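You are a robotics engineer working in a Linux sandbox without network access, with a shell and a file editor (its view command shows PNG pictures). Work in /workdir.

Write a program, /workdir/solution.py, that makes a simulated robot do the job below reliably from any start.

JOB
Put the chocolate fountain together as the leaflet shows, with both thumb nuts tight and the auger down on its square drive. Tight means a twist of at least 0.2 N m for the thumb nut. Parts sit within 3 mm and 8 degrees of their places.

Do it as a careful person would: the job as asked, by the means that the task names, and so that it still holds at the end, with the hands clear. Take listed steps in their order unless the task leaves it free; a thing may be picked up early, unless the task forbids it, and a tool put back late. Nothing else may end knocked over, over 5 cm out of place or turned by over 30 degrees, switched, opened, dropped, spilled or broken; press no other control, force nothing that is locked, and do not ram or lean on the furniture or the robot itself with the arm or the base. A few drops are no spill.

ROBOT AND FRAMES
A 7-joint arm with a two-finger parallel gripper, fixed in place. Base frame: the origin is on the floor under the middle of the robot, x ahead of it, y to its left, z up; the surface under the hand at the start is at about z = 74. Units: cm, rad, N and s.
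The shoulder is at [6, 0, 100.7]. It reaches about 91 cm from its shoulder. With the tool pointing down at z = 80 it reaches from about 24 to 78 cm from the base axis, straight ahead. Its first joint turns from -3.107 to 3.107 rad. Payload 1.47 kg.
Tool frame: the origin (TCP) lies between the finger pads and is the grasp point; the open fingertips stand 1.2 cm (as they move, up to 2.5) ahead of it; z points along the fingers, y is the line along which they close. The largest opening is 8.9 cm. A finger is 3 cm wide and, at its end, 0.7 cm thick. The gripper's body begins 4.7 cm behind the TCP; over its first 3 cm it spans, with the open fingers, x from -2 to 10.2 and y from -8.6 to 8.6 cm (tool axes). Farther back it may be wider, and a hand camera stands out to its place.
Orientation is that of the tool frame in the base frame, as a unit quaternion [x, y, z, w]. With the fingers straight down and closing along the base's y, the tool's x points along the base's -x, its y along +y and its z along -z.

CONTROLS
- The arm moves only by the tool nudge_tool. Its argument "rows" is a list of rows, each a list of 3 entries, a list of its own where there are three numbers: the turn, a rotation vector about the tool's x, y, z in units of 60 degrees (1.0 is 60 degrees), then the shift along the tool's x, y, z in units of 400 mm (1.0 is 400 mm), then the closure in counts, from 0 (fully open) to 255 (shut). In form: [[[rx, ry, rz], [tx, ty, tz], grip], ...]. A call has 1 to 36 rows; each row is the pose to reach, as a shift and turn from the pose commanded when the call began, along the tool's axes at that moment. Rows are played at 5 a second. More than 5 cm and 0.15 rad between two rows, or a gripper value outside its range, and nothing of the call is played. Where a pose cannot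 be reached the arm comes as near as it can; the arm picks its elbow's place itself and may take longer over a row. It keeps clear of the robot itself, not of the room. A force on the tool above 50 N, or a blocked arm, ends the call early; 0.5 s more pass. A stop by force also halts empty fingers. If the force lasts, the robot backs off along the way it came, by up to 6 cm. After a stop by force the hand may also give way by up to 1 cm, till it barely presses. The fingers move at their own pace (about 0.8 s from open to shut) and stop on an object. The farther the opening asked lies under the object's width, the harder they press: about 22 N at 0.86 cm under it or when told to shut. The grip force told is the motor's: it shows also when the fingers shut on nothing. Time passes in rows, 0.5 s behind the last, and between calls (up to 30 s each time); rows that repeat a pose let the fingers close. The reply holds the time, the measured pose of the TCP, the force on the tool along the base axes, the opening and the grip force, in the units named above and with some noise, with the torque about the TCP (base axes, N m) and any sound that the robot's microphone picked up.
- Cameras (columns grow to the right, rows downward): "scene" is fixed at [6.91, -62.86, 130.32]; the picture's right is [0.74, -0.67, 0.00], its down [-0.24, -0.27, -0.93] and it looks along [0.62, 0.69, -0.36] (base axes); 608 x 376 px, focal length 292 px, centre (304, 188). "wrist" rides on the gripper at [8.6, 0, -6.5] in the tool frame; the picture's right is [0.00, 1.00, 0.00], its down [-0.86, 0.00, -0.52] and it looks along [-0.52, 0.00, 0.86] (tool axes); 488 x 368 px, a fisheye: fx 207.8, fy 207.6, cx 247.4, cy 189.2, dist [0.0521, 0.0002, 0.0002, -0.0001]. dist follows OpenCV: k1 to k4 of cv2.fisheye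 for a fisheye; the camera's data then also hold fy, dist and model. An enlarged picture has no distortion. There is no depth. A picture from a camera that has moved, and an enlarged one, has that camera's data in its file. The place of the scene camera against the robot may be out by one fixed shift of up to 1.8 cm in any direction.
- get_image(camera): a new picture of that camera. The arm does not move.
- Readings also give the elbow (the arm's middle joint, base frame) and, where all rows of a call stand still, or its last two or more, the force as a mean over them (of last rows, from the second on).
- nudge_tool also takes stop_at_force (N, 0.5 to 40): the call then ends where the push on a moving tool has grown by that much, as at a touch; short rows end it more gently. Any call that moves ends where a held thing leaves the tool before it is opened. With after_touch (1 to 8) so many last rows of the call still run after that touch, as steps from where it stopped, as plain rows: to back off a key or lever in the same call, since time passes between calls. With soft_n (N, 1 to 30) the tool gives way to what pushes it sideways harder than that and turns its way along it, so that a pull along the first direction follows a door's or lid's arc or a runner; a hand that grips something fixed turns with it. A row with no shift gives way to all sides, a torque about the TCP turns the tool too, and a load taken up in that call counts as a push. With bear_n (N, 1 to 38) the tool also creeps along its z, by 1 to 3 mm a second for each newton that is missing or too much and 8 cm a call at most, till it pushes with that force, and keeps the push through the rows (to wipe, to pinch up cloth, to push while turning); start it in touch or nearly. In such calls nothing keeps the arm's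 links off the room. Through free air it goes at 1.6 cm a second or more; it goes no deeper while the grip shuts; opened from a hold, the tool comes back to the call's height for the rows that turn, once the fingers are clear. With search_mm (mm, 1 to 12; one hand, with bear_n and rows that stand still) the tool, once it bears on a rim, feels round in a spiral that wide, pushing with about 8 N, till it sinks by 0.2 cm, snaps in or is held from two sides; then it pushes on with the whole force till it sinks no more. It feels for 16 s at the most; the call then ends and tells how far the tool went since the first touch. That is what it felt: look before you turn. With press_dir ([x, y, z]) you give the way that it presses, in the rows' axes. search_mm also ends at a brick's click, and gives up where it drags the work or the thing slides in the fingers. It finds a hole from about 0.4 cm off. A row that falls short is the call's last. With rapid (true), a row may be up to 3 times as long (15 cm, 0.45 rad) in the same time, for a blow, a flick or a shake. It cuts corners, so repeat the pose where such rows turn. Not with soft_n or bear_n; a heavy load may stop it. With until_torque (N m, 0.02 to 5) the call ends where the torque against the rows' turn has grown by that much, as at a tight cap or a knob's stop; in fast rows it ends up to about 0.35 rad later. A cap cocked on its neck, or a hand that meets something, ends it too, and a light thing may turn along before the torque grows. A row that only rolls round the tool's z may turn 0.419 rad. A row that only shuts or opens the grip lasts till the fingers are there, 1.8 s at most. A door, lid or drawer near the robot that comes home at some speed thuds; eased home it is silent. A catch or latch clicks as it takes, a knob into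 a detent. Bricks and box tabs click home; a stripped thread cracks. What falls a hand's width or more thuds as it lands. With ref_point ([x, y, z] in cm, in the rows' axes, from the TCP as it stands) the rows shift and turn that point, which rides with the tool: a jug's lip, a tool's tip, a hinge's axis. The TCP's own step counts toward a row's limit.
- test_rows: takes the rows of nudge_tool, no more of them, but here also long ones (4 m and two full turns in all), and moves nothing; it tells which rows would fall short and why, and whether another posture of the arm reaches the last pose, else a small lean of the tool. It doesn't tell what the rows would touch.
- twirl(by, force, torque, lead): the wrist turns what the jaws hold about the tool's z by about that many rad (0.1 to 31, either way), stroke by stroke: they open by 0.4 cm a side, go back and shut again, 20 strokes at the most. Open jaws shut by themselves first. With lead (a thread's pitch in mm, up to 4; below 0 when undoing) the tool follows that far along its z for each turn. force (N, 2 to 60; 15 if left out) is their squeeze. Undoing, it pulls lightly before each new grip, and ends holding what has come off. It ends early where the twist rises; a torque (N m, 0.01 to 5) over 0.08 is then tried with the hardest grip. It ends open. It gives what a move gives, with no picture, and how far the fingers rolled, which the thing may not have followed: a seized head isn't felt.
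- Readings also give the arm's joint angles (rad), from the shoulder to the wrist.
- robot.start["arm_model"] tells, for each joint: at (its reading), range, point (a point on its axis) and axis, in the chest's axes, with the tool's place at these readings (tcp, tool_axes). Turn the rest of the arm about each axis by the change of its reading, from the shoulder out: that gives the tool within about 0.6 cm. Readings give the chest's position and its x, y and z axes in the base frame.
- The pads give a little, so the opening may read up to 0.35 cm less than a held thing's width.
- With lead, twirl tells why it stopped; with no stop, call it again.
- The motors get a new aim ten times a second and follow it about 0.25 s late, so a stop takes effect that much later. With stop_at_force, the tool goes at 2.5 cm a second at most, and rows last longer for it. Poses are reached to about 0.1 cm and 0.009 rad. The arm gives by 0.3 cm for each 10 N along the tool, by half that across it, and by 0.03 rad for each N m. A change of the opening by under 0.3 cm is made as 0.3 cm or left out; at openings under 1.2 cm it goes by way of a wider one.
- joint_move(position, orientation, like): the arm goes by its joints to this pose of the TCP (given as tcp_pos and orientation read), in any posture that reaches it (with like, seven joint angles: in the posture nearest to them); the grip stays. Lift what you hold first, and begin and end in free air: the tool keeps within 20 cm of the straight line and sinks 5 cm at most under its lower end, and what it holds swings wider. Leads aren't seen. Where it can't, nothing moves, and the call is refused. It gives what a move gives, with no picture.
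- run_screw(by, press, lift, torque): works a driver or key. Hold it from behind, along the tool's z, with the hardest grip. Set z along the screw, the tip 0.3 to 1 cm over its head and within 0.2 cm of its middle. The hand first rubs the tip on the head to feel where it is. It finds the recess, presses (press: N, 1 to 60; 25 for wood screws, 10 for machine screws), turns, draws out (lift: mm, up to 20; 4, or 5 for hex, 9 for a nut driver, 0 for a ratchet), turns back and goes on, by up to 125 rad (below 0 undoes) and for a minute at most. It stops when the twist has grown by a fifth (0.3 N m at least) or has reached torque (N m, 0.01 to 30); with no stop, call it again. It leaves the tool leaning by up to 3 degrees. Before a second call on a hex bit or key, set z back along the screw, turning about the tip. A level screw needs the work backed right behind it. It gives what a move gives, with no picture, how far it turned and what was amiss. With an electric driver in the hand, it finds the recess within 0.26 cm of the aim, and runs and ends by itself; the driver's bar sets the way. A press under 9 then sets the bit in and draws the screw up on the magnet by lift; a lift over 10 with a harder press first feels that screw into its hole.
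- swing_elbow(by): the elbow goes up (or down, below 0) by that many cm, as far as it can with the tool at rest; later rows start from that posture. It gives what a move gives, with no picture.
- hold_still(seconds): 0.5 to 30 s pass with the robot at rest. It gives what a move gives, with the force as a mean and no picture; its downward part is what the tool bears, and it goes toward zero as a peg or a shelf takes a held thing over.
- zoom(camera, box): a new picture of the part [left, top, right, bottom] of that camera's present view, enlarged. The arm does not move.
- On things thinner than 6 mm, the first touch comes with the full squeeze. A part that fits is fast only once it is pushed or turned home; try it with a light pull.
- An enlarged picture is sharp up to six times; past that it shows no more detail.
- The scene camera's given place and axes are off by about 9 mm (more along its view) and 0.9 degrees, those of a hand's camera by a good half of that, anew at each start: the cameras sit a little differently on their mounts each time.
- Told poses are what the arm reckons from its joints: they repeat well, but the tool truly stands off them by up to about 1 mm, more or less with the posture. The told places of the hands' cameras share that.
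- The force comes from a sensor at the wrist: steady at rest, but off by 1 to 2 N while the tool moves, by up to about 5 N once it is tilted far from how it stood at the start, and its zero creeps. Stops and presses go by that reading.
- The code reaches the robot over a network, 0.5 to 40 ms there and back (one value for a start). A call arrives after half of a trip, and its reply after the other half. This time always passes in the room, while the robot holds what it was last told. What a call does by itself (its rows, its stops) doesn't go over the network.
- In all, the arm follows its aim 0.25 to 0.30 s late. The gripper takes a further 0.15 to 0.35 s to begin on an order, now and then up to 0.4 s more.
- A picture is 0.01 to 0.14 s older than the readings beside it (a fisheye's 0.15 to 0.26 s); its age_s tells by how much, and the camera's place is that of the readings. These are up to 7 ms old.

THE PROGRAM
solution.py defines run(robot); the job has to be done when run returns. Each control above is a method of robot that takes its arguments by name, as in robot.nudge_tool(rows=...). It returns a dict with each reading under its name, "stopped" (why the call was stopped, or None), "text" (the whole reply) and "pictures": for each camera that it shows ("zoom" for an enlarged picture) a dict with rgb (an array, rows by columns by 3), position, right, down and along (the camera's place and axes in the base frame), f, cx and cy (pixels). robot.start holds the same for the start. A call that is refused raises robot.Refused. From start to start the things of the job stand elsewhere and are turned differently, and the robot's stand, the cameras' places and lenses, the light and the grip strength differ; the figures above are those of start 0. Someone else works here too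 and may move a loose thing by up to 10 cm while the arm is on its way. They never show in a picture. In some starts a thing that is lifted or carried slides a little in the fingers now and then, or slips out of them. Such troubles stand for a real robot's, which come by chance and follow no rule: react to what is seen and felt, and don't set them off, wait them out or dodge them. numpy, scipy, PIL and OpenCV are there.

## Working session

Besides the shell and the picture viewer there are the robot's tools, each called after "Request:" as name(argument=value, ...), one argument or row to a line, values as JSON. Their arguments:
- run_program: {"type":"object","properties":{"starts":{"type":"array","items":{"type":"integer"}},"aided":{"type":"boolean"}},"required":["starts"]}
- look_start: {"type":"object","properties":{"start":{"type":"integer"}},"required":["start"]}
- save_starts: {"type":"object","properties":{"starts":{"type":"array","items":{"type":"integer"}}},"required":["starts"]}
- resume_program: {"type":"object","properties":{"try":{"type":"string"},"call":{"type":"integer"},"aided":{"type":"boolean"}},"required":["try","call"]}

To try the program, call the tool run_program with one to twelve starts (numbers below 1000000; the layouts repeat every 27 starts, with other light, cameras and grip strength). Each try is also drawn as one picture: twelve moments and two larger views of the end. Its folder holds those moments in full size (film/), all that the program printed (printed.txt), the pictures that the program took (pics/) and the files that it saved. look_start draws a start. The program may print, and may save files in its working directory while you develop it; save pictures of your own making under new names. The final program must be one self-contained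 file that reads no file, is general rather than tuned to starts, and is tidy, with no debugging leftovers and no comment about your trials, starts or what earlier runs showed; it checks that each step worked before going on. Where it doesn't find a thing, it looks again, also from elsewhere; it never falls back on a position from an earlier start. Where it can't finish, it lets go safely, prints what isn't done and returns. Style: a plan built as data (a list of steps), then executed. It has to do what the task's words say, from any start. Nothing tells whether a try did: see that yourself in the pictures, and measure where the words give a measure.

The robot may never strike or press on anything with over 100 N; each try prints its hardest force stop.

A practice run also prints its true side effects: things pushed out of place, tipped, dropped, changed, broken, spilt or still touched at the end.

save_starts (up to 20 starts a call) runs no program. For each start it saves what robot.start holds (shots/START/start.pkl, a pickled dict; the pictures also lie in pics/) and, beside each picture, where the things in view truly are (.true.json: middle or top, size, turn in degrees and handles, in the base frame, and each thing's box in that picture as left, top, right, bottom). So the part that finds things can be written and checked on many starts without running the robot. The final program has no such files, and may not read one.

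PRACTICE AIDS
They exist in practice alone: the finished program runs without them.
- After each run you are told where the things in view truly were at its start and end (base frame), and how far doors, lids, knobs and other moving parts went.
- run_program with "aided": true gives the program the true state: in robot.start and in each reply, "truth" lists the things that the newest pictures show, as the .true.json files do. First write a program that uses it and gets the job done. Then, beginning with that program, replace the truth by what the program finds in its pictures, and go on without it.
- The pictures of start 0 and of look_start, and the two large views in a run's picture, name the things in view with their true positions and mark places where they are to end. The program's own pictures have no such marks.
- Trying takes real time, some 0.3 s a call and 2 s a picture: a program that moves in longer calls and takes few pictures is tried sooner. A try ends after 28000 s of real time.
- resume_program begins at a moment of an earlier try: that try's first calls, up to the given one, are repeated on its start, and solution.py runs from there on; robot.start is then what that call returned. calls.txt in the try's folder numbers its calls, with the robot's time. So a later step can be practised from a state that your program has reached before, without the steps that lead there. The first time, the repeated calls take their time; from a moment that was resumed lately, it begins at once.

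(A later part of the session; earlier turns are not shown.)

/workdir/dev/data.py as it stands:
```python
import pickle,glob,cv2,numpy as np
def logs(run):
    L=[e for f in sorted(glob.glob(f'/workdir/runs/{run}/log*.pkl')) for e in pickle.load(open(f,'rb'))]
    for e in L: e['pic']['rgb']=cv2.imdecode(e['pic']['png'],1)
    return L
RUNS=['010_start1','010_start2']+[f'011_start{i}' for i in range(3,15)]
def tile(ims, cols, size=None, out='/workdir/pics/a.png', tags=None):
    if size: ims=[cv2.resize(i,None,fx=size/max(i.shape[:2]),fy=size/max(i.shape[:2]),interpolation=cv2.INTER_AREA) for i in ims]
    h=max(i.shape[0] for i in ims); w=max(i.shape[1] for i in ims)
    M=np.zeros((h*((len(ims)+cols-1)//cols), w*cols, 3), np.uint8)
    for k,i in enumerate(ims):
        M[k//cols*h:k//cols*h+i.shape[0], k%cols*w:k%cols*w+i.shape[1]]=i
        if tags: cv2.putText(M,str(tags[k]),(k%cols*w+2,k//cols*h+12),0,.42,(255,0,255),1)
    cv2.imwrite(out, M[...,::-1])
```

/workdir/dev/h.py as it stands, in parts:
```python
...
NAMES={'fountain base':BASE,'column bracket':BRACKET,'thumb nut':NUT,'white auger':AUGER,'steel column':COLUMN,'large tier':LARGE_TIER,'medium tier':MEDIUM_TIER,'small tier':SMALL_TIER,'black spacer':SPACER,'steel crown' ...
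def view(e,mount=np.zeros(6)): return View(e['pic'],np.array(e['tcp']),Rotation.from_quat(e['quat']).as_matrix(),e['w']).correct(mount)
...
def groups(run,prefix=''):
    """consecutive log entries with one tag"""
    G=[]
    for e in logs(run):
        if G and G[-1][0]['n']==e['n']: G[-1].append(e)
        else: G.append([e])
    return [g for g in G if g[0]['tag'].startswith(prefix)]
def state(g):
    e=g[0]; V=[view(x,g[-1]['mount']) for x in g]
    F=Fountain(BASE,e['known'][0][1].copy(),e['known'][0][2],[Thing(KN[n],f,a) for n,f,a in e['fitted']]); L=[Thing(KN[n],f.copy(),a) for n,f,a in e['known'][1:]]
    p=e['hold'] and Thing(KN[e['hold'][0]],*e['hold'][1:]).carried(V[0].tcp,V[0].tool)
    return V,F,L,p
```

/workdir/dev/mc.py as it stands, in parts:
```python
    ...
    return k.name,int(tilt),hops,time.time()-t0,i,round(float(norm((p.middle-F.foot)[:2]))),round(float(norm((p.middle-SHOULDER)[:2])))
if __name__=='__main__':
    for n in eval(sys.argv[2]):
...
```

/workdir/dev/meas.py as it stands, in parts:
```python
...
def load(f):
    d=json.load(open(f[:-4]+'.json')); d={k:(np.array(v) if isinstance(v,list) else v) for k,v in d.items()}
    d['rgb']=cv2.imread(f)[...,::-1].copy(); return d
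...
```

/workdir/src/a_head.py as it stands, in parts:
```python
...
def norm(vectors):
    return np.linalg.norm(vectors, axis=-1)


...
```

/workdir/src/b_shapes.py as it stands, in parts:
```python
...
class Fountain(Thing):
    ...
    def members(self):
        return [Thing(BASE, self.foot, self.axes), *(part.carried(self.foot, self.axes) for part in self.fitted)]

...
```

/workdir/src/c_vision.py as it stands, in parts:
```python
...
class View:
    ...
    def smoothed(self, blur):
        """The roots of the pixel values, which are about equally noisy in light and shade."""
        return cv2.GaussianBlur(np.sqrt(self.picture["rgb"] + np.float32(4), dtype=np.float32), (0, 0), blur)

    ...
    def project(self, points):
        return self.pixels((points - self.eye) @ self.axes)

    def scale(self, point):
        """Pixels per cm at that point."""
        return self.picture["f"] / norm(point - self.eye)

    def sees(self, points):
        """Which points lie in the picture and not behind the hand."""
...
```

Request:
run_program(
  starts=[0,1,4,5,7,16,17,18,19],
  aided=true,
)

```text
start 0: the program ran to its end; ended at 3433 s after 1456 calls; force stops 0; side effects: cf large was dropped, not set down; cf small was dropped, not set down; cf foot was dropped, not set down; picture: runs/018_start0/film.png
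truly, at the start (base frame, cm): fountain base middle [52.8, 9.6, 78.9], turned -85.0 degrees; column bracket middle [61.2, -14.8, 75.8], turned -114.0 degrees; white auger middle [71.5, -9.5, 84.5], turned -95.0 degrees; steel column middle [73.6, 7.9, 82.5], turned -155.0 degrees; large tier middle [65.0, 35.0, 75.4], turned -79.0 degrees; black spacer middle [49.5, -7.9, 74.9], turned -74.0 degrees; medium tier middle [48.6, 30.3, 75.4], turned -86.0 degrees; black spacer middle [42.8, -10.6, 74.9], turned -78.0 degrees; small tier middle [46.3, -20.8, 75.4], turned -69.0 degrees; steel crown middle [51.4, 42.6, 75.5], turned -74.0 degrees; thumb nut middle [36.7, 34.1, 75.0], turned -175.0 degrees; thumb nut middle [37.6, 14.2, 75.0], turned 159.0 degrees; silver trophy middle [53.5, -30.0, 78.4], turned -85.0 degrees; auger holder middle [71.5, -9.5, 75.5], turned -95.0 degrees
truly, at the end (base frame, cm): fountain base middle [52.8, 9.6, 78.9], turned -86.0 degrees; column bracket middle [52.8, 9.6, 83.2], turned -86.0 degrees; white auger middle [52.8, 9.6, 91.3], turned 4.0 degrees; steel column middle [52.8, 9.6, 91.5], turned -154.0 degrees; large tier middle [52.8, 9.7, 88.0], turned -170.0 degrees; medium tier middle [52.8, 9.6, 92.6], turned -106.0 degrees; black spacer middle [52.7, 9.6, 94.9], turned -53.0 degrees; small tier middle [75.8, -15.7, 75.9], turned -132.0 degrees; steel crown middle [51.4, 42.6, 75.5], turned -74.0 degrees; thumb nut middle [53.2, 3.6, 82.9], turned 116.0 degrees; auger holder middle [71.5, -9.5, 75.5], turned -95.0 degrees; silver trophy middle [53.5, -30.0, 78.4], turned -85.0 degrees
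bracket: practice drop
thumb nut: practice drop
auger: practice drop
column: practice drop
large tier: practice drop
small tier: practice drop
small tier: it is not where it was thought to be
small tier: it is not where it was thought to be
small tier: it is not where it was thought to be
small tier: it is not where it was thought to be
small tier: it is not where it was thought to be
Not fitted: small tier, crown

start 1: the program ran to its end; ended at 3182 s after 1349 calls; force stops 0; side effects: cf spacer1 on the floor; picture: runs/018_start1/film.png
truly, at the start (base frame, cm): fountain base middle [63.4, 13.1, 78.9], turned 96.0 degrees; column bracket middle [59.7, -7.9, 75.8], turned -82.0 degrees; white auger middle [67.8, -9.3, 84.5], turned -85.0 degrees; steel column middle [71.4, -24.7, 82.5], turned -152.0 degrees; large tier middle [63.7, 39.1, 75.4], turned -88.0 degrees; black spacer middle [50.0, -5.7, 74.9], turned -132.0 degrees; medium tier middle [42.3, 12.5, 75.4], turned 59.0 degrees; black spacer middle [42.6, -3.1, 74.9], turned 94.0 degrees; small tier middle [43.2, -22.1, 75.4], turned -40.0 degrees; steel crown middle [51.1, 42.7, 75.5], turned -96.0 degrees; thumb nut middle [44.6, 38.0, 75.0], turned -98.0 degrees; thumb nut middle [50.2, 27.6, 75.0], turned 10.0 degrees
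truly, at the end (base frame, cm): fountain base middle [63.4, 13.0, 78.9], turned 95.0 degrees; column bracket middle [63.5, 13.0, 83.2], turned -85.0 degrees; white auger middle [63.4, 13.0, 91.3], turned -84.0 degrees; steel column middle [63.4, 13.0, 91.5], turned -125.0 degrees; large tier middle [63.5, 13.0, 88.0], turned -105.0 degrees; medium tier middle [63.5, 12.9, 92.6], turned 64.0 degrees; small tier middle [43.2, -22.1, 75.4], turned -40.0 degrees; steel crown middle [51.1, 42.7, 75.5], turned -96.0 degrees; thumb nut middle [63.9, 7.0, 82.9], turned 57.0 degrees; silver trophy middle [56.0, -26.8, 78.4], turned -85.0 degrees; auger holder middle [67.8, -9.3, 75.5], turned -85.0 degrees
bracket: the hand met something on its way down
thumb nut: practice drop
thumb nut: it slipped out of the fingers
thumb nut: it slipped out of the fingers
large tier: it slipped out of the fingers
medium tier: practice drop
spacer: practice drop
spacer: it is nowhere to be seen
spacer: it is nowhere to be seen
spacer: it is nowhere to be seen
spacer: it is nowhere to be seen
spacer: it is nowhere to be seen
Not fitted: spacer, small tier, crown

start 4: the program ran to its end; ended at 1223 s after 642 calls; force stops 0; side effects: cf nut0 on the floor; picture: runs/018_start4/film.png
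truly, at the start (base frame, cm): fountain base middle [52.6, -2.7, 78.9], turned 70.0 degrees; column bracket middle [60.1, -29.6, 75.8], turned -87.0 degrees; white auger middle [72.0, -16.4, 84.5], turned -69.0 degrees; steel column middle [73.5, -38.3, 82.5], turned 71.0 degrees; large tier middle [71.0, 19.7, 75.4], turned 4.0 degrees; black spacer middle [48.5, -25.2, 74.9], turned -28.0 degrees; medium tier middle [73.9, -2.8, 75.4], turned 176.0 degrees; black spacer middle [60.8, -45.7, 74.9], turned -134.0 degrees; small tier middle [42.7, -35.9, 75.4], turned 144.0 degrees; steel crown middle [56.5, 21.5, 75.5], turned 178.0 degrees; thumb nut middle [51.6, 32.3, 75.0], turned -125.0 degrees; thumb nut middle [48.6, 24.2, 75.0], turned 63.0 degrees; silver trophy middle [52.5, -44.8, 78.4], turned -97.0 degrees; auger holder middle [72.0, -16.4, 75.5], turned -69.0 degrees
truly, at the end (base frame, cm): fountain base middle [52.6, -2.7, 78.9], turned 70.0 degrees; column bracket middle [52.6, -2.7, 83.2], turned -110.0 degrees; white auger middle [72.0, -16.4, 84.5], turned -69.0 degrees; steel column middle [73.5, -38.3, 82.5], turned 71.0 degrees; large tier middle [71.0, 19.7, 75.4], turned 4.0 degrees; black spacer middle [48.5, -25.2, 74.9], turned -28.0 degrees; medium tier middle [73.9, -2.8, 75.4], turned 176.0 degrees; black spacer middle [60.8, -45.7, 74.9], turned -134.0 degrees; small tier middle [42.7, -35.9, 75.4], turned 144.0 degrees; steel crown middle [56.5, 21.5, 75.5], turned 178.0 degrees; thumb nut middle [54.7, 3.0, 82.9], turned -32.0 degrees; silver trophy middle [52.5, -44.8, 78.4], turned -97.0 degrees
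thumb nut: practice drop
thumb nut: it is nowhere to be seen
thumb nut: it is nowhere to be seen
thumb nut: it is nowhere to be seen
thumb nut: it is nowhere to be seen
thumb nut: it is nowhere to be seen
Not fitted: thumb nut, auger, column, large tier, spacer, medium tier, spacer, small tier, crown

start 5: the program ran to its end; ended at 2494 s after 858 calls; force stops 0; side effects: none; picture: runs/018_start5/film.png
truly, at the start (base frame, cm): fountain base middle [52.6, 5.7, 78.9], turned 88.0 degrees; column bracket middle [62.4, -31.3, 75.8], turned 1.0 degrees; white auger middle [64.0, -15.4, 84.5], turned -89.0 degrees; steel column middle [73.9, -16.5, 82.5], turned -53.0 degrees; large tier middle [69.6, 32.3, 75.4], turned -119.0 degrees; black spacer middle [50.2, -13.1, 74.9], turned -72.0 degrees; medium tier middle [44.2, 25.6, 75.4], turned -94.0 degrees; black spacer middle [38.8, -11.8, 74.9], turned 69.0 degrees; small tier middle [42.0, -22.7, 75.4], turned 78.0 degrees; steel crown middle [45.6, 37.7, 75.5], turned -122.0 degrees; thumb nut middle [37.6, 44.4, 75.0], turned -48.0 degrees; thumb nut middle [36.2, 7.9, 75.0], turned -46.0 degrees
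truly, at the end (base frame, cm): fountain base middle [52.6, 5.6, 78.9], turned 87.0 degrees; column bracket middle [52.6, 5.6, 83.2], turned 88.0 degrees; white auger middle [55.7, 9.8, 84.1], turned -77.0 degrees; steel column middle [73.9, -16.5, 82.5], turned -53.0 degrees; large tier middle [69.6, 32.3, 75.4], turned -119.0 degrees; black spacer middle [50.2, -13.1, 74.9], turned -72.0 degrees; medium tier middle [44.2, 25.6, 75.4], turned -94.0 degrees; black spacer middle [38.8, -11.8, 74.9], turned 69.0 degrees; small tier middle [42.0, -22.7, 75.4], turned 78.0 degrees; steel crown middle [45.6, 37.7, 75.5], turned -122.0 degrees; thumb nut middle [52.9, 11.6, 82.9], turned -101.0 degrees; thumb nut middle [52.2, -0.4, 82.9], turned -96.0 degrees
bracket: practice drop
thumb nut: the fingers did not close on it
auger: practice drop
auger: it is nowhere to be seen
auger: it is nowhere to be seen
auger: it is nowhere to be seen
auger: it is nowhere to be seen
auger: it is nowhere to be seen
Not fitted: auger, column, large tier, spacer, medium tier, spacer, small tier, crown

start 7: the program ran to its end; ended at 2893 s after 1237 calls; force stops 0; side effects: none; picture: runs/018_start7/film.png
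truly, at the start (base frame, cm): fountain base middle [51.9, 15.4, 78.9], turned -83.0 degrees; column bracket middle [73.2, -19.0, 75.8], turned -62.0 degrees; white auger middle [69.2, -4.5, 84.5], turned -54.0 degrees; steel column middle [66.6, 25.9, 82.5], turned 68.0 degrees; large tier middle [63.5, 38.5, 75.4], turned 1.0 degrees; black spacer middle [70.7, 6.0, 74.9], turned 129.0 degrees; medium tier middle [45.8, 36.4, 75.4], turned 2.0 degrees; black spacer middle [43.5, -17.0, 74.9], turned 40.0 degrees; small tier middle [49.3, -5.4, 75.4], turned -56.0 degrees; steel crown middle [51.0, 49.9, 75.5], turned -86.0 degrees; thumb nut middle [39.9, 51.3, 75.0], turned 84.0 degrees; thumb nut middle [33.4, 46.6, 75.0], turned -145.0 degrees; auger holder middle [69.2, -4.5, 75.5], turned -54.0 degrees; silver trophy middle [53.9, -24.2, 78.4], turned -83.0 degrees
truly, at the end (base frame, cm): fountain base middle [51.9, 15.3, 78.9], turned -84.0 degrees; column bracket middle [51.9, 15.3, 83.2], turned -84.0 degrees; white auger middle [51.8, 15.3, 91.3], turned 6.0 degrees; steel column middle [51.9, 15.3, 91.5], turned 68.0 degrees; large tier middle [51.9, 15.4, 88.0], turned -19.0 degrees; black spacer middle [51.8, 15.4, 90.3], turned 138.0 degrees; medium tier middle [51.8, 15.3, 92.6], turned -24.0 degrees; black spacer middle [43.5, -17.0, 74.9], turned 40.0 degrees; small tier middle [49.3, -5.4, 75.4], turned -56.0 degrees; steel crown middle [51.0, 49.9, 75.5], turned -86.0 degrees; thumb nut middle [51.2, 21.3, 82.9], turned 34.0 degrees; thumb nut middle [52.5, 9.4, 82.9], turned 11.0 degrees; auger holder middle [69.2, -4.5, 75.5], turned -54.0 degrees
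bracket: practice drop
thumb nut: practice drop
medium tier: practice drop
medium tier: it is not where it was thought to be
medium tier: it is not where it was thought to be
medium tier: it is not where it was thought to be
medium tier: it is not where it was thought to be
medium tier: it is not where it was thought to be
Not fitted: medium tier, spacer, small tier, crown

start 16: the program ran to its end; ended at 1549 s after 809 calls; force stops 0; side effects: none; picture: runs/018_start16/film.png
truly, at the start (base frame, cm): fountain base middle [59.2, 6.9, 78.9], turned -2.0 degrees; column bracket middle [64.5, -20.5, 75.8], turned -104.0 degrees; white auger middle [76.7, -9.4, 84.5], turned -82.0 degrees; steel column middle [73.1, -21.9, 82.5], turned -96.0 degrees; large tier middle [68.8, 26.8, 75.4], turned -94.0 degrees; black spacer middle [50.0, -9.5, 74.9], turned -104.0 degrees; medium tier middle [50.8, 28.9, 75.4], turned -88.0 degrees; black spacer middle [43.0, 2.1, 74.9], turned -1.0 degrees; small tier middle [50.2, -22.5, 75.4], turned 24.0 degrees; steel crown middle [61.5, 40.9, 75.5], turned 112.0 degrees; thumb nut middle [47.1, 43.0, 75.0], turned 61.0 degrees; thumb nut middle [71.7, 38.8, 75.0], turned -130.0 degrees
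truly, at the end (base frame, cm): fountain base middle [59.3, 6.9, 78.9], turned -2.0 degrees; column bracket middle [59.3, 6.9, 83.2], turned -2.0 degrees; white auger middle [76.7, -9.4, 84.5], turned -82.0 degrees; steel column middle [73.1, -21.9, 82.5], turned -96.0 degrees; large tier middle [68.8, 26.9, 75.4], turned -94.0 degrees; black spacer middle [50.0, -9.5, 74.9], turned -104.0 degrees; medium tier middle [50.8, 28.9, 75.4], turned -88.0 degrees; black spacer middle [43.0, 2.1, 74.9], turned -1.0 degrees; small tier middle [50.2, -22.5, 75.4], turned 24.0 degrees; steel crown middle [61.5, 40.9, 75.5], turned 112.0 degrees; thumb nut middle [65.3, 6.7, 82.9], turned 6.0 degrees; thumb nut middle [68.9, 26.7, 75.1], turned 130.0 degrees; silver trophy middle [53.3, -33.9, 78.4], turned -94.0 degrees
bracket: it slipped out of the fingers
thumb nut: practice drop
thumb nut: it is nowhere to be seen
thumb nut: it is nowhere to be seen
thumb nut: it is nowhere to be seen
thumb nut: it is nowhere to be seen
thumb nut: it is nowhere to be seen
thumb nut: it is nowhere to be seen
Not fitted: thumb nut, auger, column, large tier, spacer, medium tier, spacer, small tier, crown

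start 17: the program ran to its end; ended at 2439 s after 1081 calls; force stops 0; side effects: none; picture: runs/018_start17/film.png
truly, at the start (base frame, cm): fountain base middle [43.9, 1.6, 78.9], turned -90.0 degrees; column bracket middle [44.4, -20.2, 75.8], turned -64.0 degrees; white auger middle [56.2, -16.6, 84.5], turned -72.0 degrees; steel column middle [74.4, -17.9, 82.5], turned -54.0 degrees; large tier middle [48.2, 22.8, 75.4], turned -89.0 degrees; black spacer middle [56.9, -27.6, 74.9], turned 105.0 degrees; medium tier middle [33.2, 24.0, 75.4], turned -91.0 degrees; black spacer middle [26.7, -6.9, 74.9], turned -119.0 degrees; small tier middle [30.5, -23.6, 75.4], turned -79.0 degrees; steel crown middle [57.0, 36.3, 75.5], turned 60.0 degrees; thumb nut middle [26.2, 33.2, 75.0], turned -1.0 degrees; thumb nut middle [33.7, 36.5, 75.0], turned 110.0 degrees
truly, at the end (base frame, cm): fountain base middle [43.9, 1.5, 78.9], turned -91.0 degrees; column bracket middle [43.9, 1.6, 83.2], turned -91.0 degrees; white auger middle [43.8, 1.6, 91.3], turned -91.0 degrees; steel column middle [43.9, 1.5, 91.5], turned 22.0 degrees; large tier middle [49.4, 13.2, 81.1], turned -73.0 degrees; black spacer middle [56.9, -27.6, 74.9], turned 105.0 degrees; medium tier middle [33.2, 24.0, 75.4], turned -91.0 degrees; black spacer middle [26.7, -6.9, 74.9], turned -119.0 degrees; small tier middle [30.5, -23.6, 75.4], turned -79.0 degrees; steel crown middle [57.0, 36.3, 75.5], turned 60.0 degrees; thumb nut middle [43.8, -4.5, 82.9], turned -91.0 degrees; thumb nut middle [44.0, 7.5, 82.9], turned 100.0 degrees
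thumb nut: practice drop
column: practice drop
large tier: practice drop
large tier: it is nowhere to be seen
large tier: it is nowhere to be seen
large tier: it is nowhere to be seen
large tier: it is nowhere to be seen
large tier: it is nowhere to be seen
Not fitted: large tier, spacer, medium tier, spacer, small tier, crown

start 18: the program ran to its end; ended at 1359 s after 503 calls; force stops 0; side effects: none; picture: runs/018_start18/film.png
truly, at the start (base frame, cm): fountain base middle [57.5, 4.0, 78.9], turned -79.0 degrees; column bracket middle [77.5, -1.5, 75.8], turned 115.0 degrees; white auger middle [70.5, -15.1, 84.5], turned -85.0 degrees; steel column middle [77.2, -24.1, 82.5], turned 9.0 degrees; large tier middle [69.7, 34.6, 75.4], turned 97.0 degrees; black spacer middle [63.5, -21.4, 74.9], turned -164.0 degrees; medium tier middle [47.3, 24.3, 75.4], turned -86.0 degrees; black spacer middle [51.0, -16.0, 74.9], turned 53.0 degrees; small tier middle [48.0, -36.5, 75.4], turned -137.0 degrees; steel crown middle [56.8, 34.2, 75.5], turned -88.0 degrees; thumb nut middle [58.8, 26.6, 75.0], turned 121.0 degrees; thumb nut middle [49.8, 34.5, 75.0], turned 47.0 degrees; silver trophy middle [59.5, -35.1, 78.4], turned -86.0 degrees; auger holder middle [70.5, -15.1, 75.5], turned -85.0 degrees
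truly, at the end (base frame, cm): fountain base middle [57.5, 4.0, 78.9], turned -79.0 degrees; column bracket middle [62.8, 2.7, 84.5], turned 103.0 degrees; white auger middle [70.5, -15.1, 84.5], turned -85.0 degrees; steel column middle [77.2, -24.1, 82.5], turned 9.0 degrees; large tier middle [69.7, 34.6, 75.4], turned 97.0 degrees; black spacer middle [63.5, -21.4, 74.9], turned -164.0 degrees; medium tier middle [47.3, 24.3, 75.4], turned -86.0 degrees; black spacer middle [51.0, -16.0, 74.9], turned 53.0 degrees; small tier middle [48.0, -36.5, 75.4], turned -137.0 degrees; steel crown middle [56.8, 34.2, 75.5], turned -88.0 degrees; thumb nut middle [58.8, 26.6, 75.0], turned 121.0 degrees; thumb nut middle [49.8, 34.5, 75.0], turned 47.0 degrees; silver trophy middle [59.5, -35.1, 78.4], turned -86.0 degrees; auger holder middle [70.5, -15.1, 75.5], turned -85.0 degrees; green t-shirt middle [63.0, -61.0, 76.6], its own corners (two of the hem, then the upper outer ends) [[64.8, -61.7, 74.1], [61.0, -56.1, 74.1], [58.6, -52.6, 74.5], [70.1, -67.8, 74.1]], the middle of its top edge [62.1, -49.6, 74.1], 24% lying open
bracket: practice drop
bracket: it is nowhere to be seen
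bracket: it is nowhere to be seen
bracket: it is nowhere to be seen
bracket: it is nowhere to be seen
bracket: it is nowhere to be seen
Not fitted: bracket, thumb nut, thumb nut, auger, column, large tier, spacer, medium tier, spacer, small tier, crown

start 19: the program ran to its end; ended at 2375 s after 790 calls; force stops 0; side effects: none; picture: runs/018_start19/film.png
truly, at the start (base frame, cm): fountain base middle [46.9, -6.7, 78.9], turned -11.0 degrees; column bracket middle [47.5, -30.4, 75.8], turned -102.0 degrees; white auger middle [66.4, -18.0, 84.5], turned -126.0 degrees; steel column middle [61.2, -42.0, 82.5], turned 82.0 degrees; large tier middle [62.6, 14.0, 75.4], turned -93.0 degrees; black spacer middle [70.6, -7.1, 74.9], turned 32.0 degrees; medium tier middle [42.6, 14.6, 75.4], turned 97.0 degrees; black spacer middle [41.2, -24.9, 74.9], turned -96.0 degrees; small tier middle [34.1, -41.3, 75.4], turned -19.0 degrees; steel crown middle [55.0, 29.0, 75.5], turned 68.0 degrees; thumb nut middle [42.0, 25.9, 75.0], turned 144.0 degrees; thumb nut middle [45.2, 32.1, 75.0], turned 42.0 degrees
truly, at the end (base frame, cm): fountain base middle [46.9, -6.7, 78.9], turned -11.0 degrees; column bracket middle [46.9, -6.7, 83.2], turned -11.0 degrees; white auger middle [59.7, -27.6, 76.5], turned -31.0 degrees; steel column middle [61.2, -42.0, 82.5], turned 82.0 degrees; large tier middle [62.6, 14.0, 75.4], turned -93.0 degrees; black spacer middle [70.6, -7.1, 74.9], turned 32.0 degrees; medium tier middle [42.6, 14.6, 75.4], turned 97.0 degrees; black spacer middle [41.2, -24.9, 74.9], turned -96.0 degrees; small tier middle [34.1, -41.3, 75.4], turned -19.0 degrees; steel crown middle [55.0, 29.0, 75.5], turned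 68.0 degrees; thumb nut middle [41.0, -5.5, 82.9], turned 51.0 degrees; thumb nut middle [52.8, -7.8, 82.9], turned -25.0 degrees
bracket: practice drop
auger: practice drop
auger: it is nowhere to be seen
auger: it is nowhere to be seen
auger: it is nowhere to be seen
auger: it is nowhere to be seen
auger: it is nowhere to be seen
Not fitted: auger, column, large tier, spacer, medium tier, spacer, small tier, crown
```

```bash
cd /workdir/dev; cat > drp.py <<'EOF'
import sys,re,glob
for d in sorted(glob.glob(f'/workdir/runs/{sys.argv[1]}_*')):
    try: L=open(d+'/notes.txt').read().split('\n')
    except OSError: continue
    for i,l in enumerate(L):
        if l.startswith('DROP') or 'left the tool' in l or ('SETBACK' in l and 'not seen between' in l):
            ex=[];f=''
            for m in L[i+1:]:
                if m.startswith('examined'): ex.append(m)
                if m.startswith('found'): f=m;break
            if 'left the tool' in l: l='NAT '+L[i+1].split('it slip')[0][8:]+l[l.rindex('['):]
            print(d.split('start')[1],l,'->',len(ex),ex[-1][9:ex[-1].index(']')+1] if ex else '',f[6:])
EOF
python drp.py 018; cd ../runs; grep -h cpu 018*/notes.txt | tr '\n' ' '; grep -hE "TOUCH|BLOCKED|REFUSED|Trace|PLAN.* False " 018*/notes.txt | cut -c1-150;  sed -n '/DROP medium/,$p' 018_start7/notes.txt | head -12 | cut -c1-250
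```

```text
0 DROP bracket [  6.4  -13.67  24.31] -> 1 [61.6 -9.4 75.8] bracket 0.85 0 [-0.07 -0.06  0.12] y-0.2 t0
0 DROP thumb nut [-0.81 -4.59 24.26] -> 1 [45.77  7.64 82.4 ] thumb nut 0.68 180 [ 0.   -0.    0.11] y0.0 t180
0 DROP auger [ 16.23 -18.7   14.58] -> 1 [ 58.52 -16.3   75.35] auger 0.60 90 [ 0.   -0.06  0.16] y-0.1 t90
0 DROP column [19.58 -1.87 16.46] -> 1 [73.6  8.  82.5] column 0.77 0 [-0.07  0.01  0.11] y-0.0 t0
0 DROP large tier [ 1.19  2.07 34.14] -> 1 [61.6 22.2 75.4] large tier 0.71 0 [ 0.01 -0.09  0.13] y-0.0 t0
0 DROP small tier [ 0.31 -8.79 34.11] -> 4 [ 49.6 -56.   75.4] small tier 0.46 0 [ 0.38 -0.22 -0.44] y0.0 t166
1 DROP thumb nut [-18.79  24.93  19.11] -> 1 [44.6 38.2 75. ] thumb nut 0.78 0 [ 0.13 -0.05  0.07] y0.0 t0
1 NAT thumb nut [ 44.7   38.01 101.87] -> 1 [56.2 32.8 75. ] thumb nut 0.73 90 [ 0.14 -0.12  0.12] y0.0 t90
1 NAT thumb nut [46.26 28.85 84.4 ] -> 1 [46.2 29.  75. ] thumb nut 0.78 0 [ 0.14 -0.08  0.14] y-0.0 t0
1 NAT large tier [61.99 39.07 90.49] -> 1 [63.8 39.2 75.4] large tier 0.89 0 [ 0.11 -0.08  0.12] y-0.0 t0
1 DROP medium tier [-21.04  -0.5   19.3 ] -> 1 [42.2 11.8 75.4] medium tier 0.79 0 [ 0.1  -0.14  0.1 ] y0.0 t0
1 DROP spacer [-5.64 -6.24 34.09] -> 4 [ 68.6 -60.   74.9] spacer 0.22 90 [-2.58  6.93 -6.67] y-0.0 t0
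16 NAT bracket [ 64.37 -20.32  91.81] -> 1 [ 64.8 -21.   75.8] bracket 0.85 0 [-0.19  0.07  0.05] y0.1 t0
16 DROP thumb nut [ 9.44 14.1  24.41] -> 4 [62.57  4.49 82.65] thumb nut 0.21 90 [-20.83 -89.06   0.14] y-0.0 t48
17 DROP thumb nut [-0.2  13.4  24.34] -> 4 [ 37.  -50.6  75. ] thumb nut 0.41 90 [ 0.42 -0.54  0.05] y-0.0 t90
17 DROP column [13.31 -9.66 31.19] -> 1 [ 69.67 -13.66  76.1 ] column 0.62 92 [-0.1  -0.14 -0.01] y0.0 t91
17 DROP large tier [ 3.9  11.07 34.07] -> 4 [39.61  0.49 82.8 ] large tier 0.11 0 [ -8.1  -15.22   1.64] y-0.0 t65
18 DROP bracket [ 2.54 -0.67 24.24] -> 4 [ 69.46 -60.07  76.4 ] bracket 0.32 180 [ 0.69 -0.03 -1.3 ] y-5.4 t12
19 DROP bracket [  1.74 -17.98  24.31] -> 1 [ 48.4 -27.2  75.8] bracket 0.83 0 [ 0.17 -0.05  0.13] y-0.4 t0
19 DROP auger [ 19.59 -11.33  16.51] -> 4 [ 44.88 -11.55  82.75] auger 0.23 90 [ 4.59 58.05 -1.23] y39.2 t100
4 DROP thumb nut [ 0.89 29.74 24.39] -> 4 [ 50.4 -48.2  75. ] thumb nut 0.20 90 [-10.7  -67.96  -7.68] y-0.0 t0
5 DROP bracket [  9.06 -36.37  24.32] -> 1 [ 60.6 -30.4  75.8] bracket 0.86 0 [-0.1   0.04  0.08] y-0.3 t0
5 DROP auger [ 1.36 -1.89 20.97] -> 4 [ 41.7  -10.9   75.35] auger 0.22 90 [  3.49 -17.38  -1.49] y0.3 t80
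7 DROP bracket [  8.8  -11.73  24.46] -> 1 [62.2  0.  75.8] bracket 0.82 0 [-0.02 -0.05  0.13] y0.2 t0
7 DROP thumb nut [-0.93  4.15 24.4 ] -> 1 [45.52 13.69 82.4 ] thumb nut 0.66 90 [-0.02 -0.08  0.1 ] y-0.0 t90
7 DROP medium tier [-1.78 10.62 34.06] -> 4 [55.67  9.5  82.8 ] medium tier 0.49 0 [ 0.06 -0.    0.13] y-0.0 t180
cpu 1755.99 402 MB cpu 1099.47 397 MB cpu 516.28 326 MB cpu 668.09 424 MB cpu 1514.20 322 MB cpu 3502.54 358 MB cpu 254.76 326 MB cpu 3524.24 377 MB cpu 891.35 389 MB PLAN bracket True False 4.00 1.60 [ 57. -15.  78.  45.   0.] [48. 12. 85. 48.  0.] 0.00
PLAN bracket True False 5.10 1.60 [ 56. -10.  78. 150.   0.] [ 48.  12.  85. 158.   0.] 0.00
PLAN thumb nut True False 9.10 1.60 [ 35.  24.  77. 316.   0.] [ 47.   4.  86. 266.   0.] 0.00
PLAN thumb nut True False 8.50 1.60 [ 46.  48.  77. 272.   0.] [ 47.   4.  86. 266.   0.] 0.00
PLAN thumb nut False True 31.30 1.60 [ 42.  11.  85. 184.  45.] [ 52. -17.  76. 197. -45.] 0.00
PLAN thumb nut False False 23.20 1.60 [ 56. -16.  77. 196.  28.] [ 52. -17.  77. 197. -62.] 0.00
PLAN thumb nut False False 27.90 1.60 [ 56. -15.  77. 195.  28.] [ 52. -17.  77. 197. -62.] 0.00
PLAN thumb nut True False 8.50 1.60 [ 54. -16.  77.  46.   0.] [49. 19. 86. 71.  0.] 0.00
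PLAN thumb nut True False 8.50 1.60 [ 54. -16.  77.  46.   0.] [49. 19. 86. 71.  0.] 0.00
PLAN auger True False 1.60 1.60 [66. -9. 95. 75. 25.] [ 47.  11. 102.  59.  25.] 0.00
PLAN auger False True 3.60 1.60 [ 55. -17.  77. 203.   0.] [ 46.  46.  77. 224.   0.] 0.00
PLAN auger False False 3.80 1.60 [39. 36. 77. 54. 15.] [ 47.  48.  94.  62. -75.] 0.00
PLAN auger False False 4.70 1.60 [39. 36. 77. 54. 15.] [ 52. -13.  94. 223. -75.] 0.00
PLAN auger True False 1.50 1.60 [ 53. -13.  95.  83.  25.] [ 47.  11. 102.  59.  25.] 0.00
PLAN auger True False 1.60 1.60 [ 53. -13.  94.  51.  25.] [ 48.  11. 102.  89.  25.] 0.00
PLAN column True False 4.80 1.60 [68.  6. 90. 64. 30.] [47. 11. 99. 59. 30.] 0.00
PLAN column True False 4.80 1.60 [68.  6. 90. 64. 30.] [47. 11. 99. 59. 30.] 0.00
PLAN large tier True False 9.90 1.60 [ 69.  32.  78. 278.  45.] [ 48.  13.  91. 277.  45.] 0.00
PLAN large tier True False 8.30 1.60 [ 60.  23.  79. 257.  45.] [ 48.  13.  91. 257.  45.] 6.00
PLAN spacer True False 8.80 1.60 [ 40. -12.  77.  52.  45.] [47. 11. 93. 49. 45.] 0.00
PLAN medium tier True False 5.50 1.60 [ 52.  37.  78. 263.  45.] [ 48.  13.  96. 267.  45.] 0.00
PLAN spacer True False 7.60 1.60 [ 38. -18.  77.  78.  45.] [48. 10. 97. 80. 45.] 0.00
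PLAN small tier True False 5.10 1.60 [ 45. -29.  78.  59.  45.] [ 47.  10. 100.  60.  45.] 0.00
PLAN small tier True False 9.70 1.60 [ 72. -14.  79.  74.  45.] [ 47.  10. 100.  70.  45.] 0.00
PLAN small tier True False 9.70 1.60 [ 72. -14.  79.  74.  45.] [ 47.  10. 100.  70.  45.] 0.00
PLAN small tier True False 9.70 1.60 [ 72. -14.  79.  74.  45.] [ 47.  10. 100.  70.  45.] 0.00
PLAN small tier True False 9.90 1.60 [ 72. -14.  78.  74.  45.] [ 47.  10. 100.  70.  45.] 0.00
PLAN small tier True False 9.70 1.60 [ 72. -14.  79.  74.  45.] [ 47.  10. 100.  70.  45.] 0.00
PLAN bracket True False 7.40 1.60 [ 54.  -8.  78. 214.   0.] [ 59.  13.  85. 187.   0.] 0.00
TOUCH [0.05 0.03 1.12]
PLAN bracket True False 5.40 1.60 [51. -3. 78. 65.  0.] [59. 13. 85. 47.  0.] 0.00
PLAN thumb nut True False 8.40 1.60 [ 52.  32.  77. 258.   0.] [ 60.  19.  86. 261.   0.] 0.00
PLAN thumb nut True False 8.40 1.60 [ 54.  44.  77. 266.   0.] [ 58.   7.  86. 263.   0.] 0.00
PLAN thumb nut True False 8.40 1.60 [ 54.  44.  77. 266.   0.] [ 59.   7.  86. 273.   0.] 0.00
PLAN thumb nut False True 6.70 1.60 [ 60.  33.  77. 195.   0.] [ 49.  36.  77. 234.   0.] 0.00
PLAN thumb nut False False 7.00 1.60 [ 51.  35.  77. 145.  28.] [ 49.  38.  77. 102. -62.] 0.00
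PLAN thumb nut False False 7.00 1.60 [ 51.  35.  77. 145.  28.] [ 49.  38.  77. 102. -62.] 0.00
PLAN thumb nut True False 8.00 1.60 [ 49.  36.  77. 274.   0.] [ 59.   7.  86. 273.   0.] 0.00
PLAN thumb nut True False 8.00 1.60 [ 49.  36.  77. 275.   0.] [ 59.   7.  86. 273.   0.] 0.00
PLAN thumb nut True False 8.00 1.60 [ 50.  36.  78. 274.   0.] [ 59.   7.  86. 273.   0.] 0.00
PLAN auger True False 1.70 1.60 [62. -9. 95. 65. 25.] [ 59.  12. 102.  48.  25.] 0.00
PLAN column True False 3.50 1.60 [ 70. -21.  90.  61.  30.] [59. 12. 99. 58. 30.] 0.00
PLAN large tier True False 7.20 1.60 [ 70.  35.  78. 275.  45.] [ 59.  14.  91. 276.  45.] 0.00
PLAN large tier True False 7.20 1.60 [ 70.  35.  79. 275.  45.] [ 59.  14.  91. 276.  45.] 0.00
PLAN spacer True False 8.70 1.60 [ 45.  -9.  77. 129.  45.] [59. 12. 93. 78. 45.] 0.00
PLAN medium tier True False 5.50 1.60 [ 38.  20.  78. 300.  45.] [ 58.  14.  96. 296.  45.] 0.00
PLAN medium tier True False 5.50 1.60 [ 38.  20.  79. 290.  45.] [ 58.  14.  96. 296.  45.] 0.00
PLAN spacer True False 7.00 1.60 [36. -6. 77. 66. 45.] [59. 12. 97. 68. 45.] 0.00
PLAN bracket True False 5.20 1.60 [ 62. -19.  78. 239.   0.] [ 54.   7.  85. 313.   0.] 0.00
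PLAN bracket True False 5.50 1.60 [ 62. -20.  78. 243.   0.] [ 54.   7.  85. 313.   0.] 0.00
BLOCKED [ 0.03 -0.02  1.65]
BLOCKED [ 0.16 -0.1   0.91]
PLAN thumb nut True False 13.40 1.60 [ 76.  31.  78. 319.  24.] [ 59.   7.  86. 333.  24.] 0.00
PLAN thumb nut True False 7.50 1.60 [ 59.  46.  77. 174.   0.] [ 59.   6.  86. 174.   0.] 0.00
PLAN bracket True False 4.80 1.60 [ 43. -28.  78. 179.   0.] [ 38.   2.  85. 128.   0.] 0.00
PLAN thumb nut True False 7.90 1.60 [ 39.  59.  77. 271.   0.] [ 38.  -7.  86. 277.   0.] 0.00
PLAN thumb nut True False 7.80 1.60 [ 46.  53.  77. 257.   0.] [ 39.  11.  86. 259.   0.] 0.00
PLAN thumb nut False False 9.20 1.60 [ 22.  38.  77. 265.  45.] [ 50. -36.  77. 316. -45.] 0.00
PLAN thumb nut True False 8.60 1.60 [ 48. -34.  77. 224.   0.] [ 39.  11.  86. 259.   0.] 0.00
PLAN thumb nut True False 8.60 1.60 [ 48. -34.  77. 224.   0.] [ 39.  11.  86. 259.   0.] 0.00
PLAN auger True False 1.80 1.60 [ 53. -19.  95. 104.  25.] [ 38.   1. 102.  59.  25.] 0.00
PLAN column True False 4.10 1.60 [ 70. -15.  90.  65.  30.] [38.  1. 99. 69. 30.] 0.00
PLAN column False True 16.30 1.60 [ 68. -12.  78. 174.   0.] [ 47. -31.  78. 301.   0.] 0.00
PLAN column False False 6.70 1.60 [ 46. -29.  78. 119. -22.] [ 47. -35.  87.  45.  70.] 0.00
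PLAN column False False 6.60 1.60 [ 46. -29.  78. 119. -22.] [ 47. -35.  87.  45.  70.] 0.00
PLAN column True False 3.50 1.60 [ 48. -35.  90.  95.  30.] [38.  1. 99. 89. 30.] 0.00
PLAN column True False 3.50 1.60 [ 48. -35.  90.  95.  30.] [38.  1. 99. 89. 30.] 0.00
PLAN large tier True False 6.80 1.60 [ 48.  30.  78. 270.  45.] [ 38.   4.  91. 276.  45.] 0.00
PLAN bracket True False 7.30 1.60 [ 71.  -1.  78. 296.  15.] [ 52.   5.  86. 275.  15.] 0.00
PLAN bracket True False 4.10 1.60 [ 52. -36.  78. 187.   0.] [ 41.  -9.  85. 249.   0.] 0.00
PLAN bracket True False 4.50 1.60 [ 50. -33.  78. 192.   0.] [ 42.  -9.  85. 249.   0.] 0.00
PLAN thumb nut True False 7.70 1.60 [ 45.  36.  77. 204.   0.] [ 36.  -9.  86. 179.   0.] 0.00
PLAN thumb nut True False 7.50 1.60 [ 51.  39.  77. 181.   0.] [ 48. -10.  86. 180.   0.] 0.00
BLOCKED [0.08 0.04 0.46]
BLOCKED [0.15 0.03 0.4 ]
PLAN auger True False 2.00 1.60 [ 63. -17.  95.  50.  25.] [ 41. -10. 102.  70.  25.] 0.00
PLAN bracket True False 3.70 1.60 [ 62. -29.  78. 230.   0.] [ 47.  -3.  85. 183.   0.] 0.00
PLAN thumb nut True False 7.70 1.60 [ 49.  30.  77. 300.   0.] [ 49.   4.  86. 246.   0.] 0.00
BLOCKED [ 0.05 -0.    0.44]
PLAN thumb nut True False 7.00 1.60 [ 56.  35.  77. 265.   0.] [ 45. -11.  86. 261.   0.] 0.00
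PLAN bracket True False 3.90 1.60 [ 64. -29.  78. 174.   0.] [ 47.   7.  85. 223.   0.] 0.00
PLAN bracket True False 3.90 1.60 [ 62. -29.  78. 248.   0.] [ 47.   7.  85. 293.   0.] 0.00
PLAN thumb nut True False 9.50 1.60 [ 31.  15.  77. 315.   0.] [ 46.  -0.  86. 270.   0.] 0.00
PLAN thumb nut True False 8.80 1.60 [ 36.  25.  77. 285.   0.] [ 46.  -0.  86. 270.   0.] 0.00
PLAN thumb nut True False 7.40 1.60 [ 54.  55.  77. 255.   0.] [ 48.  14.  86. 256.   0.] 0.00
PLAN auger True False 1.60 1.60 [ 60. -15.  95.  83.  25.] [ 47.   6. 102.  64.  25.] 0.00
PLAN bracket True False 4.90 1.60 [ 70. -16.  78. 133.   0.] [48. 18. 85. 82.  0.] 0.00
PLAN bracket True False 7.00 1.60 [ 56.   0.  78. 110.   0.] [48. 18. 85. 82.  0.] 0.00
BLOCKED [ 0.01 -0.08  1.47]
PLAN thumb nut True False 7.70 1.60 [ 54.  60.  77. 260.   0.] [ 47.  11.  86. 259.   0.] 0.00
PLAN thumb nut False True 40.60 0.80 [ 43.  19.  84. 216.  25.] [ 63. -18.  77.  68.  25.] 0.00
PLAN thumb nut False True 48.80 0.80 [ 43.  19.  84.  36. -25.] [ 58. -16.  77. 246. -25.] 0.00
PLAN thumb nut False False 11.80 1.60 [ 60. -16.  77. 151.  28.] [ 56. -15.  77. 185. -62.] 0.00
PLAN thumb nut False True 3.70 1.60 [ 58. -15.  77. 155.   0.] [ 63. -18.  77. 158.   0.] 0.00
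PLAN thumb nut False True 5.40 1.60 [ 58. -15.  77. 155.   0.] [ 63. -18.  77. 328.   0.] 0.00
PLAN thumb nut False False 10.40 1.60 [ 61. -17.  77. 152. -45.] [ 63. -19.  77.  89.  45.] 0.00
PLAN thumb nut False False 10.50 1.60 [ 61. -17.  77. 147. -45.] [ 63. -19.  77.  89.  45.] 0.00
PLAN thumb nut True False 8.20 1.60 [ 63. -18.  77.  88.   0.] [47. 11. 86. 79.  0.] 0.00
PLAN thumb nut True False 8.20 1.60 [ 63. -17.  77.  87.   0.] [47. 11. 86. 79.  0.] 0.00
PLAN thumb nut True False 7.80 1.60 [ 61.  57.  77. 243.   0.] [ 50.  25.  86. 245.   0.] 0.00
PLAN auger True False 1.70 1.60 [63. -5. 95. 64. 25.] [ 48.  18. 102.  92.  25.] 0.00
PLAN column True False 4.70 1.60 [ 66.  24.  90. 286.  30.] [ 48.  19.  99. 291.  30.] 0.00
PLAN large tier True False 9.20 1.60 [ 69.  35.  78. 305.  45.] [ 48.  20.  91. 300.  45.] 0.00
PLAN spacer True False 15.90 1.60 [64.  5. 77. 45. 45.] [48. 18. 93. 42. 45.] 0.00
PLAN medium tier True False 5.50 1.60 [ 54.  44.  78. 276.  45.] [ 48.  20.  96. 280.  45.] 0.00
PLAN medium tier True False 5.40 1.60 [ 57.  50.  79. 280.  45.] [ 48.  20.  96. 280.  45.] 0.00
BLOCKED [-0.07  0.09  8.35]
BLOCKED [-0.07  0.09  8.06]
PLAN medium tier True False 8.10 1.60 [ 48.  19.  99. 306.  45.] [ 48.  19.  96. 311.  45.] 9.00
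PLAN medium tier True False 8.10 1.60 [48. 18. 99. 49. 45.] [48. 18. 96. 52. 45.] 9.00
PLAN medium tier True False 8.20 1.60 [ 48.  19.  99. 316.  45.] [ 48.  19.  96. 311.  45.] 9.00
PLAN medium tier True False 8.10 1.60 [48. 17. 99. 48. 45.] [48. 17. 96. 53. 45.] 9.00
DROP medium tier [-1.78 10.62 34.06]
SETBACK medium tier practice drop 1931.70
cands medium tier [([44.0, 44.0, 75.0], 0, 0.54), ([56.0, 16.0, 83.0], 0, 0.33), ([52.0, 15.0, 93.0], 0, 0.18), ([56.0, 10.0, 83.0], 0, 0.18), ([53.0, -50.0, 75.0], 0, 0.17)]
examined [43.6 43.8 75.4] [(0, 0.47), (0, 0.49), (0, 0.24)]
examined [55.67 15.9  82.8 ] [(0, 0.17), (0, 0.16), (0, 0.26)]
examined [51.87 15.3  92.69] [(0, 0.17), (0, 0.28), (0, 0.3)]
examined [55.67  9.5  82.8 ] [(0, 0.04), (0, 0.14), (0, 0.14)]
found medium tier 0.49 0 [ 0.06 -0.    0.13] y-0.0 t180
SURVEY [ 0.44  0.85 -0.45 -0.24  0.77  0.17] 7 base [-0.03  0.    0.09] y0.1 t0
PLAN medium tier True False 5.40 1.60 [ 57.  50.  79. 280.  45.] [ 48.  20.  96. 280.  45.] 0.00
hover medium tier 0.48 [0.01 0.08 0.09] y-0.0 t180
width -0.17
```

```bash
cd /workdir/dev; cat > mk.py <<'EOF'
# extracts (first survey, survey after each drop, examines) from runs into cases/
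from h import *
os.makedirs('cases',exist_ok=True)
for d in sorted(sum((glob.glob(f'/workdir/runs/{p}_*') for p in sys.argv[1:]),[])):
    r=os.path.basename(d); G=groups(r)
    for g in G:
        for e in g: e['pic'].pop('rgb')
    S=[i for i,g in enumerate(G) if g[0]['tag']=='survey']; last=None
    for i in S[1:]:
        T={}
        for e in G[i]:
            for t in e['truth'] or []: T[t['name'],round(t['centre'][0]),round(t['centre'][1])]=t
        if set(T)==last: continue
        last=set(T); X=[]
        for g in G[i+1:]:
            if not g[0]['tag'].startswith('examine'): break
            X.append(g)
        pickle.dump(dict(first=G[0],known0=G[1][0]['known'],now=G[i],ex=X),open(f'cases/{r}_{i:03d}.pkl','wb'))
EOF
python mk.py 017 018; cat > cs.py <<'EOF'
from h import *
CASES=sorted(os.path.basename(f)[:-4] for f in glob.glob('/workdir/dev/cases/*.pkl'))
def case(n):
    c=pickle.load(open(f'/workdir/dev/cases/{n}.pkl','rb'))
    for g in [c['first'],c['now']]+c['ex']:
        for e in g: e['pic']['rgb']=cv2.imdecode(e['pic']['png'],1)
    V,F,L,_=state(c['now']); V0=[view(e,c['now'][0]['mount']) for e in c['first']]
    K=F.members()+L; lost=[]
    for e in c['now']:
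        for t in e['truth']:
            k=NAMES.get(t['name'])
            if k and k.grip and not any(x.kind is k and norm(x.middle-t['centre'])<1.5 for x in K) and not any(norm(np.subtract(x['centre'],t['centre']))<1 for x in lost): lost.append(t)
    return c,V0,V,F,L,lost
if __name__=='__main__':
    for n in CASES: print(n[2:],[(t['name'][-7:],t['tilt'],round(t['centre'][2])) for t in case(n)[-1]],end='; ')
EOF
python cs.py
```

```text
7_start13_034 [(' spacer', 0, 75)]; 7_start13_045 [('l crown', 180, 76)]; 7_start13_050 [('l crown', 80, 76)]; 7_start15_020 [('e auger', 90, 75), (' spacer', 0, 75)]; 7_start15_030 [(' column', 0, 82)]; 7_start1_006 [('umb nut', 0, 75)]; 7_start1_017 [('umb nut', 90, 75)]; 7_start1_030 [('e auger', 90, 75)]; 7_start2_028 [(' spacer', 90, 76)]; 7_start2_039 [(' spacer', 90, 2)]; 7_start4_022 [(' column', 0, 82)]; 7_start7_006 [('umb nut', 180, 75)]; 7_start7_011 [('umb nut', 180, 75)]; 7_start7_016 [('umb nut', 180, 75)]; 7_start7_021 [('umb nut', 180, 75)]; 7_start7_026 [('umb nut', 180, 75)]; 8_start0_002 [('bracket', 0, 76)]; 8_start0_009 [('umb nut', 180, 82)]; 8_start0_018 [('umb nut', 90, 75)]; 8_start0_029 [('e auger', 90, 75), (' spacer', 0, 75)]; 8_start0_033 [('e auger', 90, 75)]; 8_start0_042 [(' column', 0, 82)]; 8_start0_048 [('ge tier', 0, 75)]; 8_start0_063 [('ll tier', 166, 76)]; 8_start16_002 [('bracket', 0, 76)]; 8_start16_011 [('umb nut', 48, 75)]; 8_start16_022 [('umb nut', 48, 75)]; 8_start17_012 [('umb nut', 90, 75)]; 8_start17_030 [(' column', 91, 76)]; 8_start17_033 [(' column', 91, 76)]; 8_start17_041 [('ge tier', 65, 81)]; 8_start18_002 [('bracket', 12, 84)]; 8_start18_007 [('bracket', 12, 84)]; 8_start18_012 [('bracket', 12, 84)]; 8_start19_002 [('bracket', 0, 76)]; 8_start19_022 [('e auger', 100, 76)]; 8_start1_002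 [('bracket', 0, 76)]; 8_start1_015 [('umb nut', 0, 75)]; 8_start1_018 [('umb nut', 90, 75)]; 8_start1_021 [('umb nut', 90, 75)]; 8_start1_043 [('ge tier', 0, 75)]; 8_start1_052 [('um tier', 0, 75)]; 8_start1_058 [(' spacer', 90, 2)]; 8_start4_013 [('umb nut', 90, 1)]; 8_start5_002 [('bracket', 0, 76)]; 8_start5_009 [('umb nut', 0, 75)]; 8_start5_024 [('e auger', 80, 84)]; 8_start7_002 [('bracket', 0, 76)]; 8_start7_010 [('umb nut', 90, 83)]; 8_start7_013 [('umb nut', 90, 75)]; 8_start7_016 [('umb nut', 90, 75)]; 8_start7_047 [('um tier', 180, 75)]; 8_start7_059 [('um tier', 180, 93)]; 
```

```bash
cd /workdir/dev; cat > d1.py <<'EOF'
from cs import *
ims=[];tags=[]
for n in ['018_start0_063','018_start16_011','018_start17_041','018_start18_002','018_start19_022','018_start5_024']:
    c,V0,V,F,L,lost=case(n); p=np.array(lost[0]['centre'])
    W=[(a,b) for a,b in zip(V0,V) if b.fisheye and b.sees(p[None])[0]]; W.sort(key=lambda w:norm(w[1].project(p)-[244,150]))
    for a,b in W[:2]:
        u=b.project(p); r=int(b.scale(p)*14); M=np.float32([[1,0,r-u[0]],[0,1,r-u[1]]])*(210/2/r)
        d=norm(a.smoothed(1.)-b.smoothed(1.))
        ims+=[cv2.warpAffine(x,M,(210,210)) for x in (b.picture['rgb'],np.dstack([np.uint8((d*60).clip(0,255))]*3))]; tags+=[n[9:],'']
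tile(ims,4,tags=tags)
EOF
python d1.py
```

```text
(no output)
```

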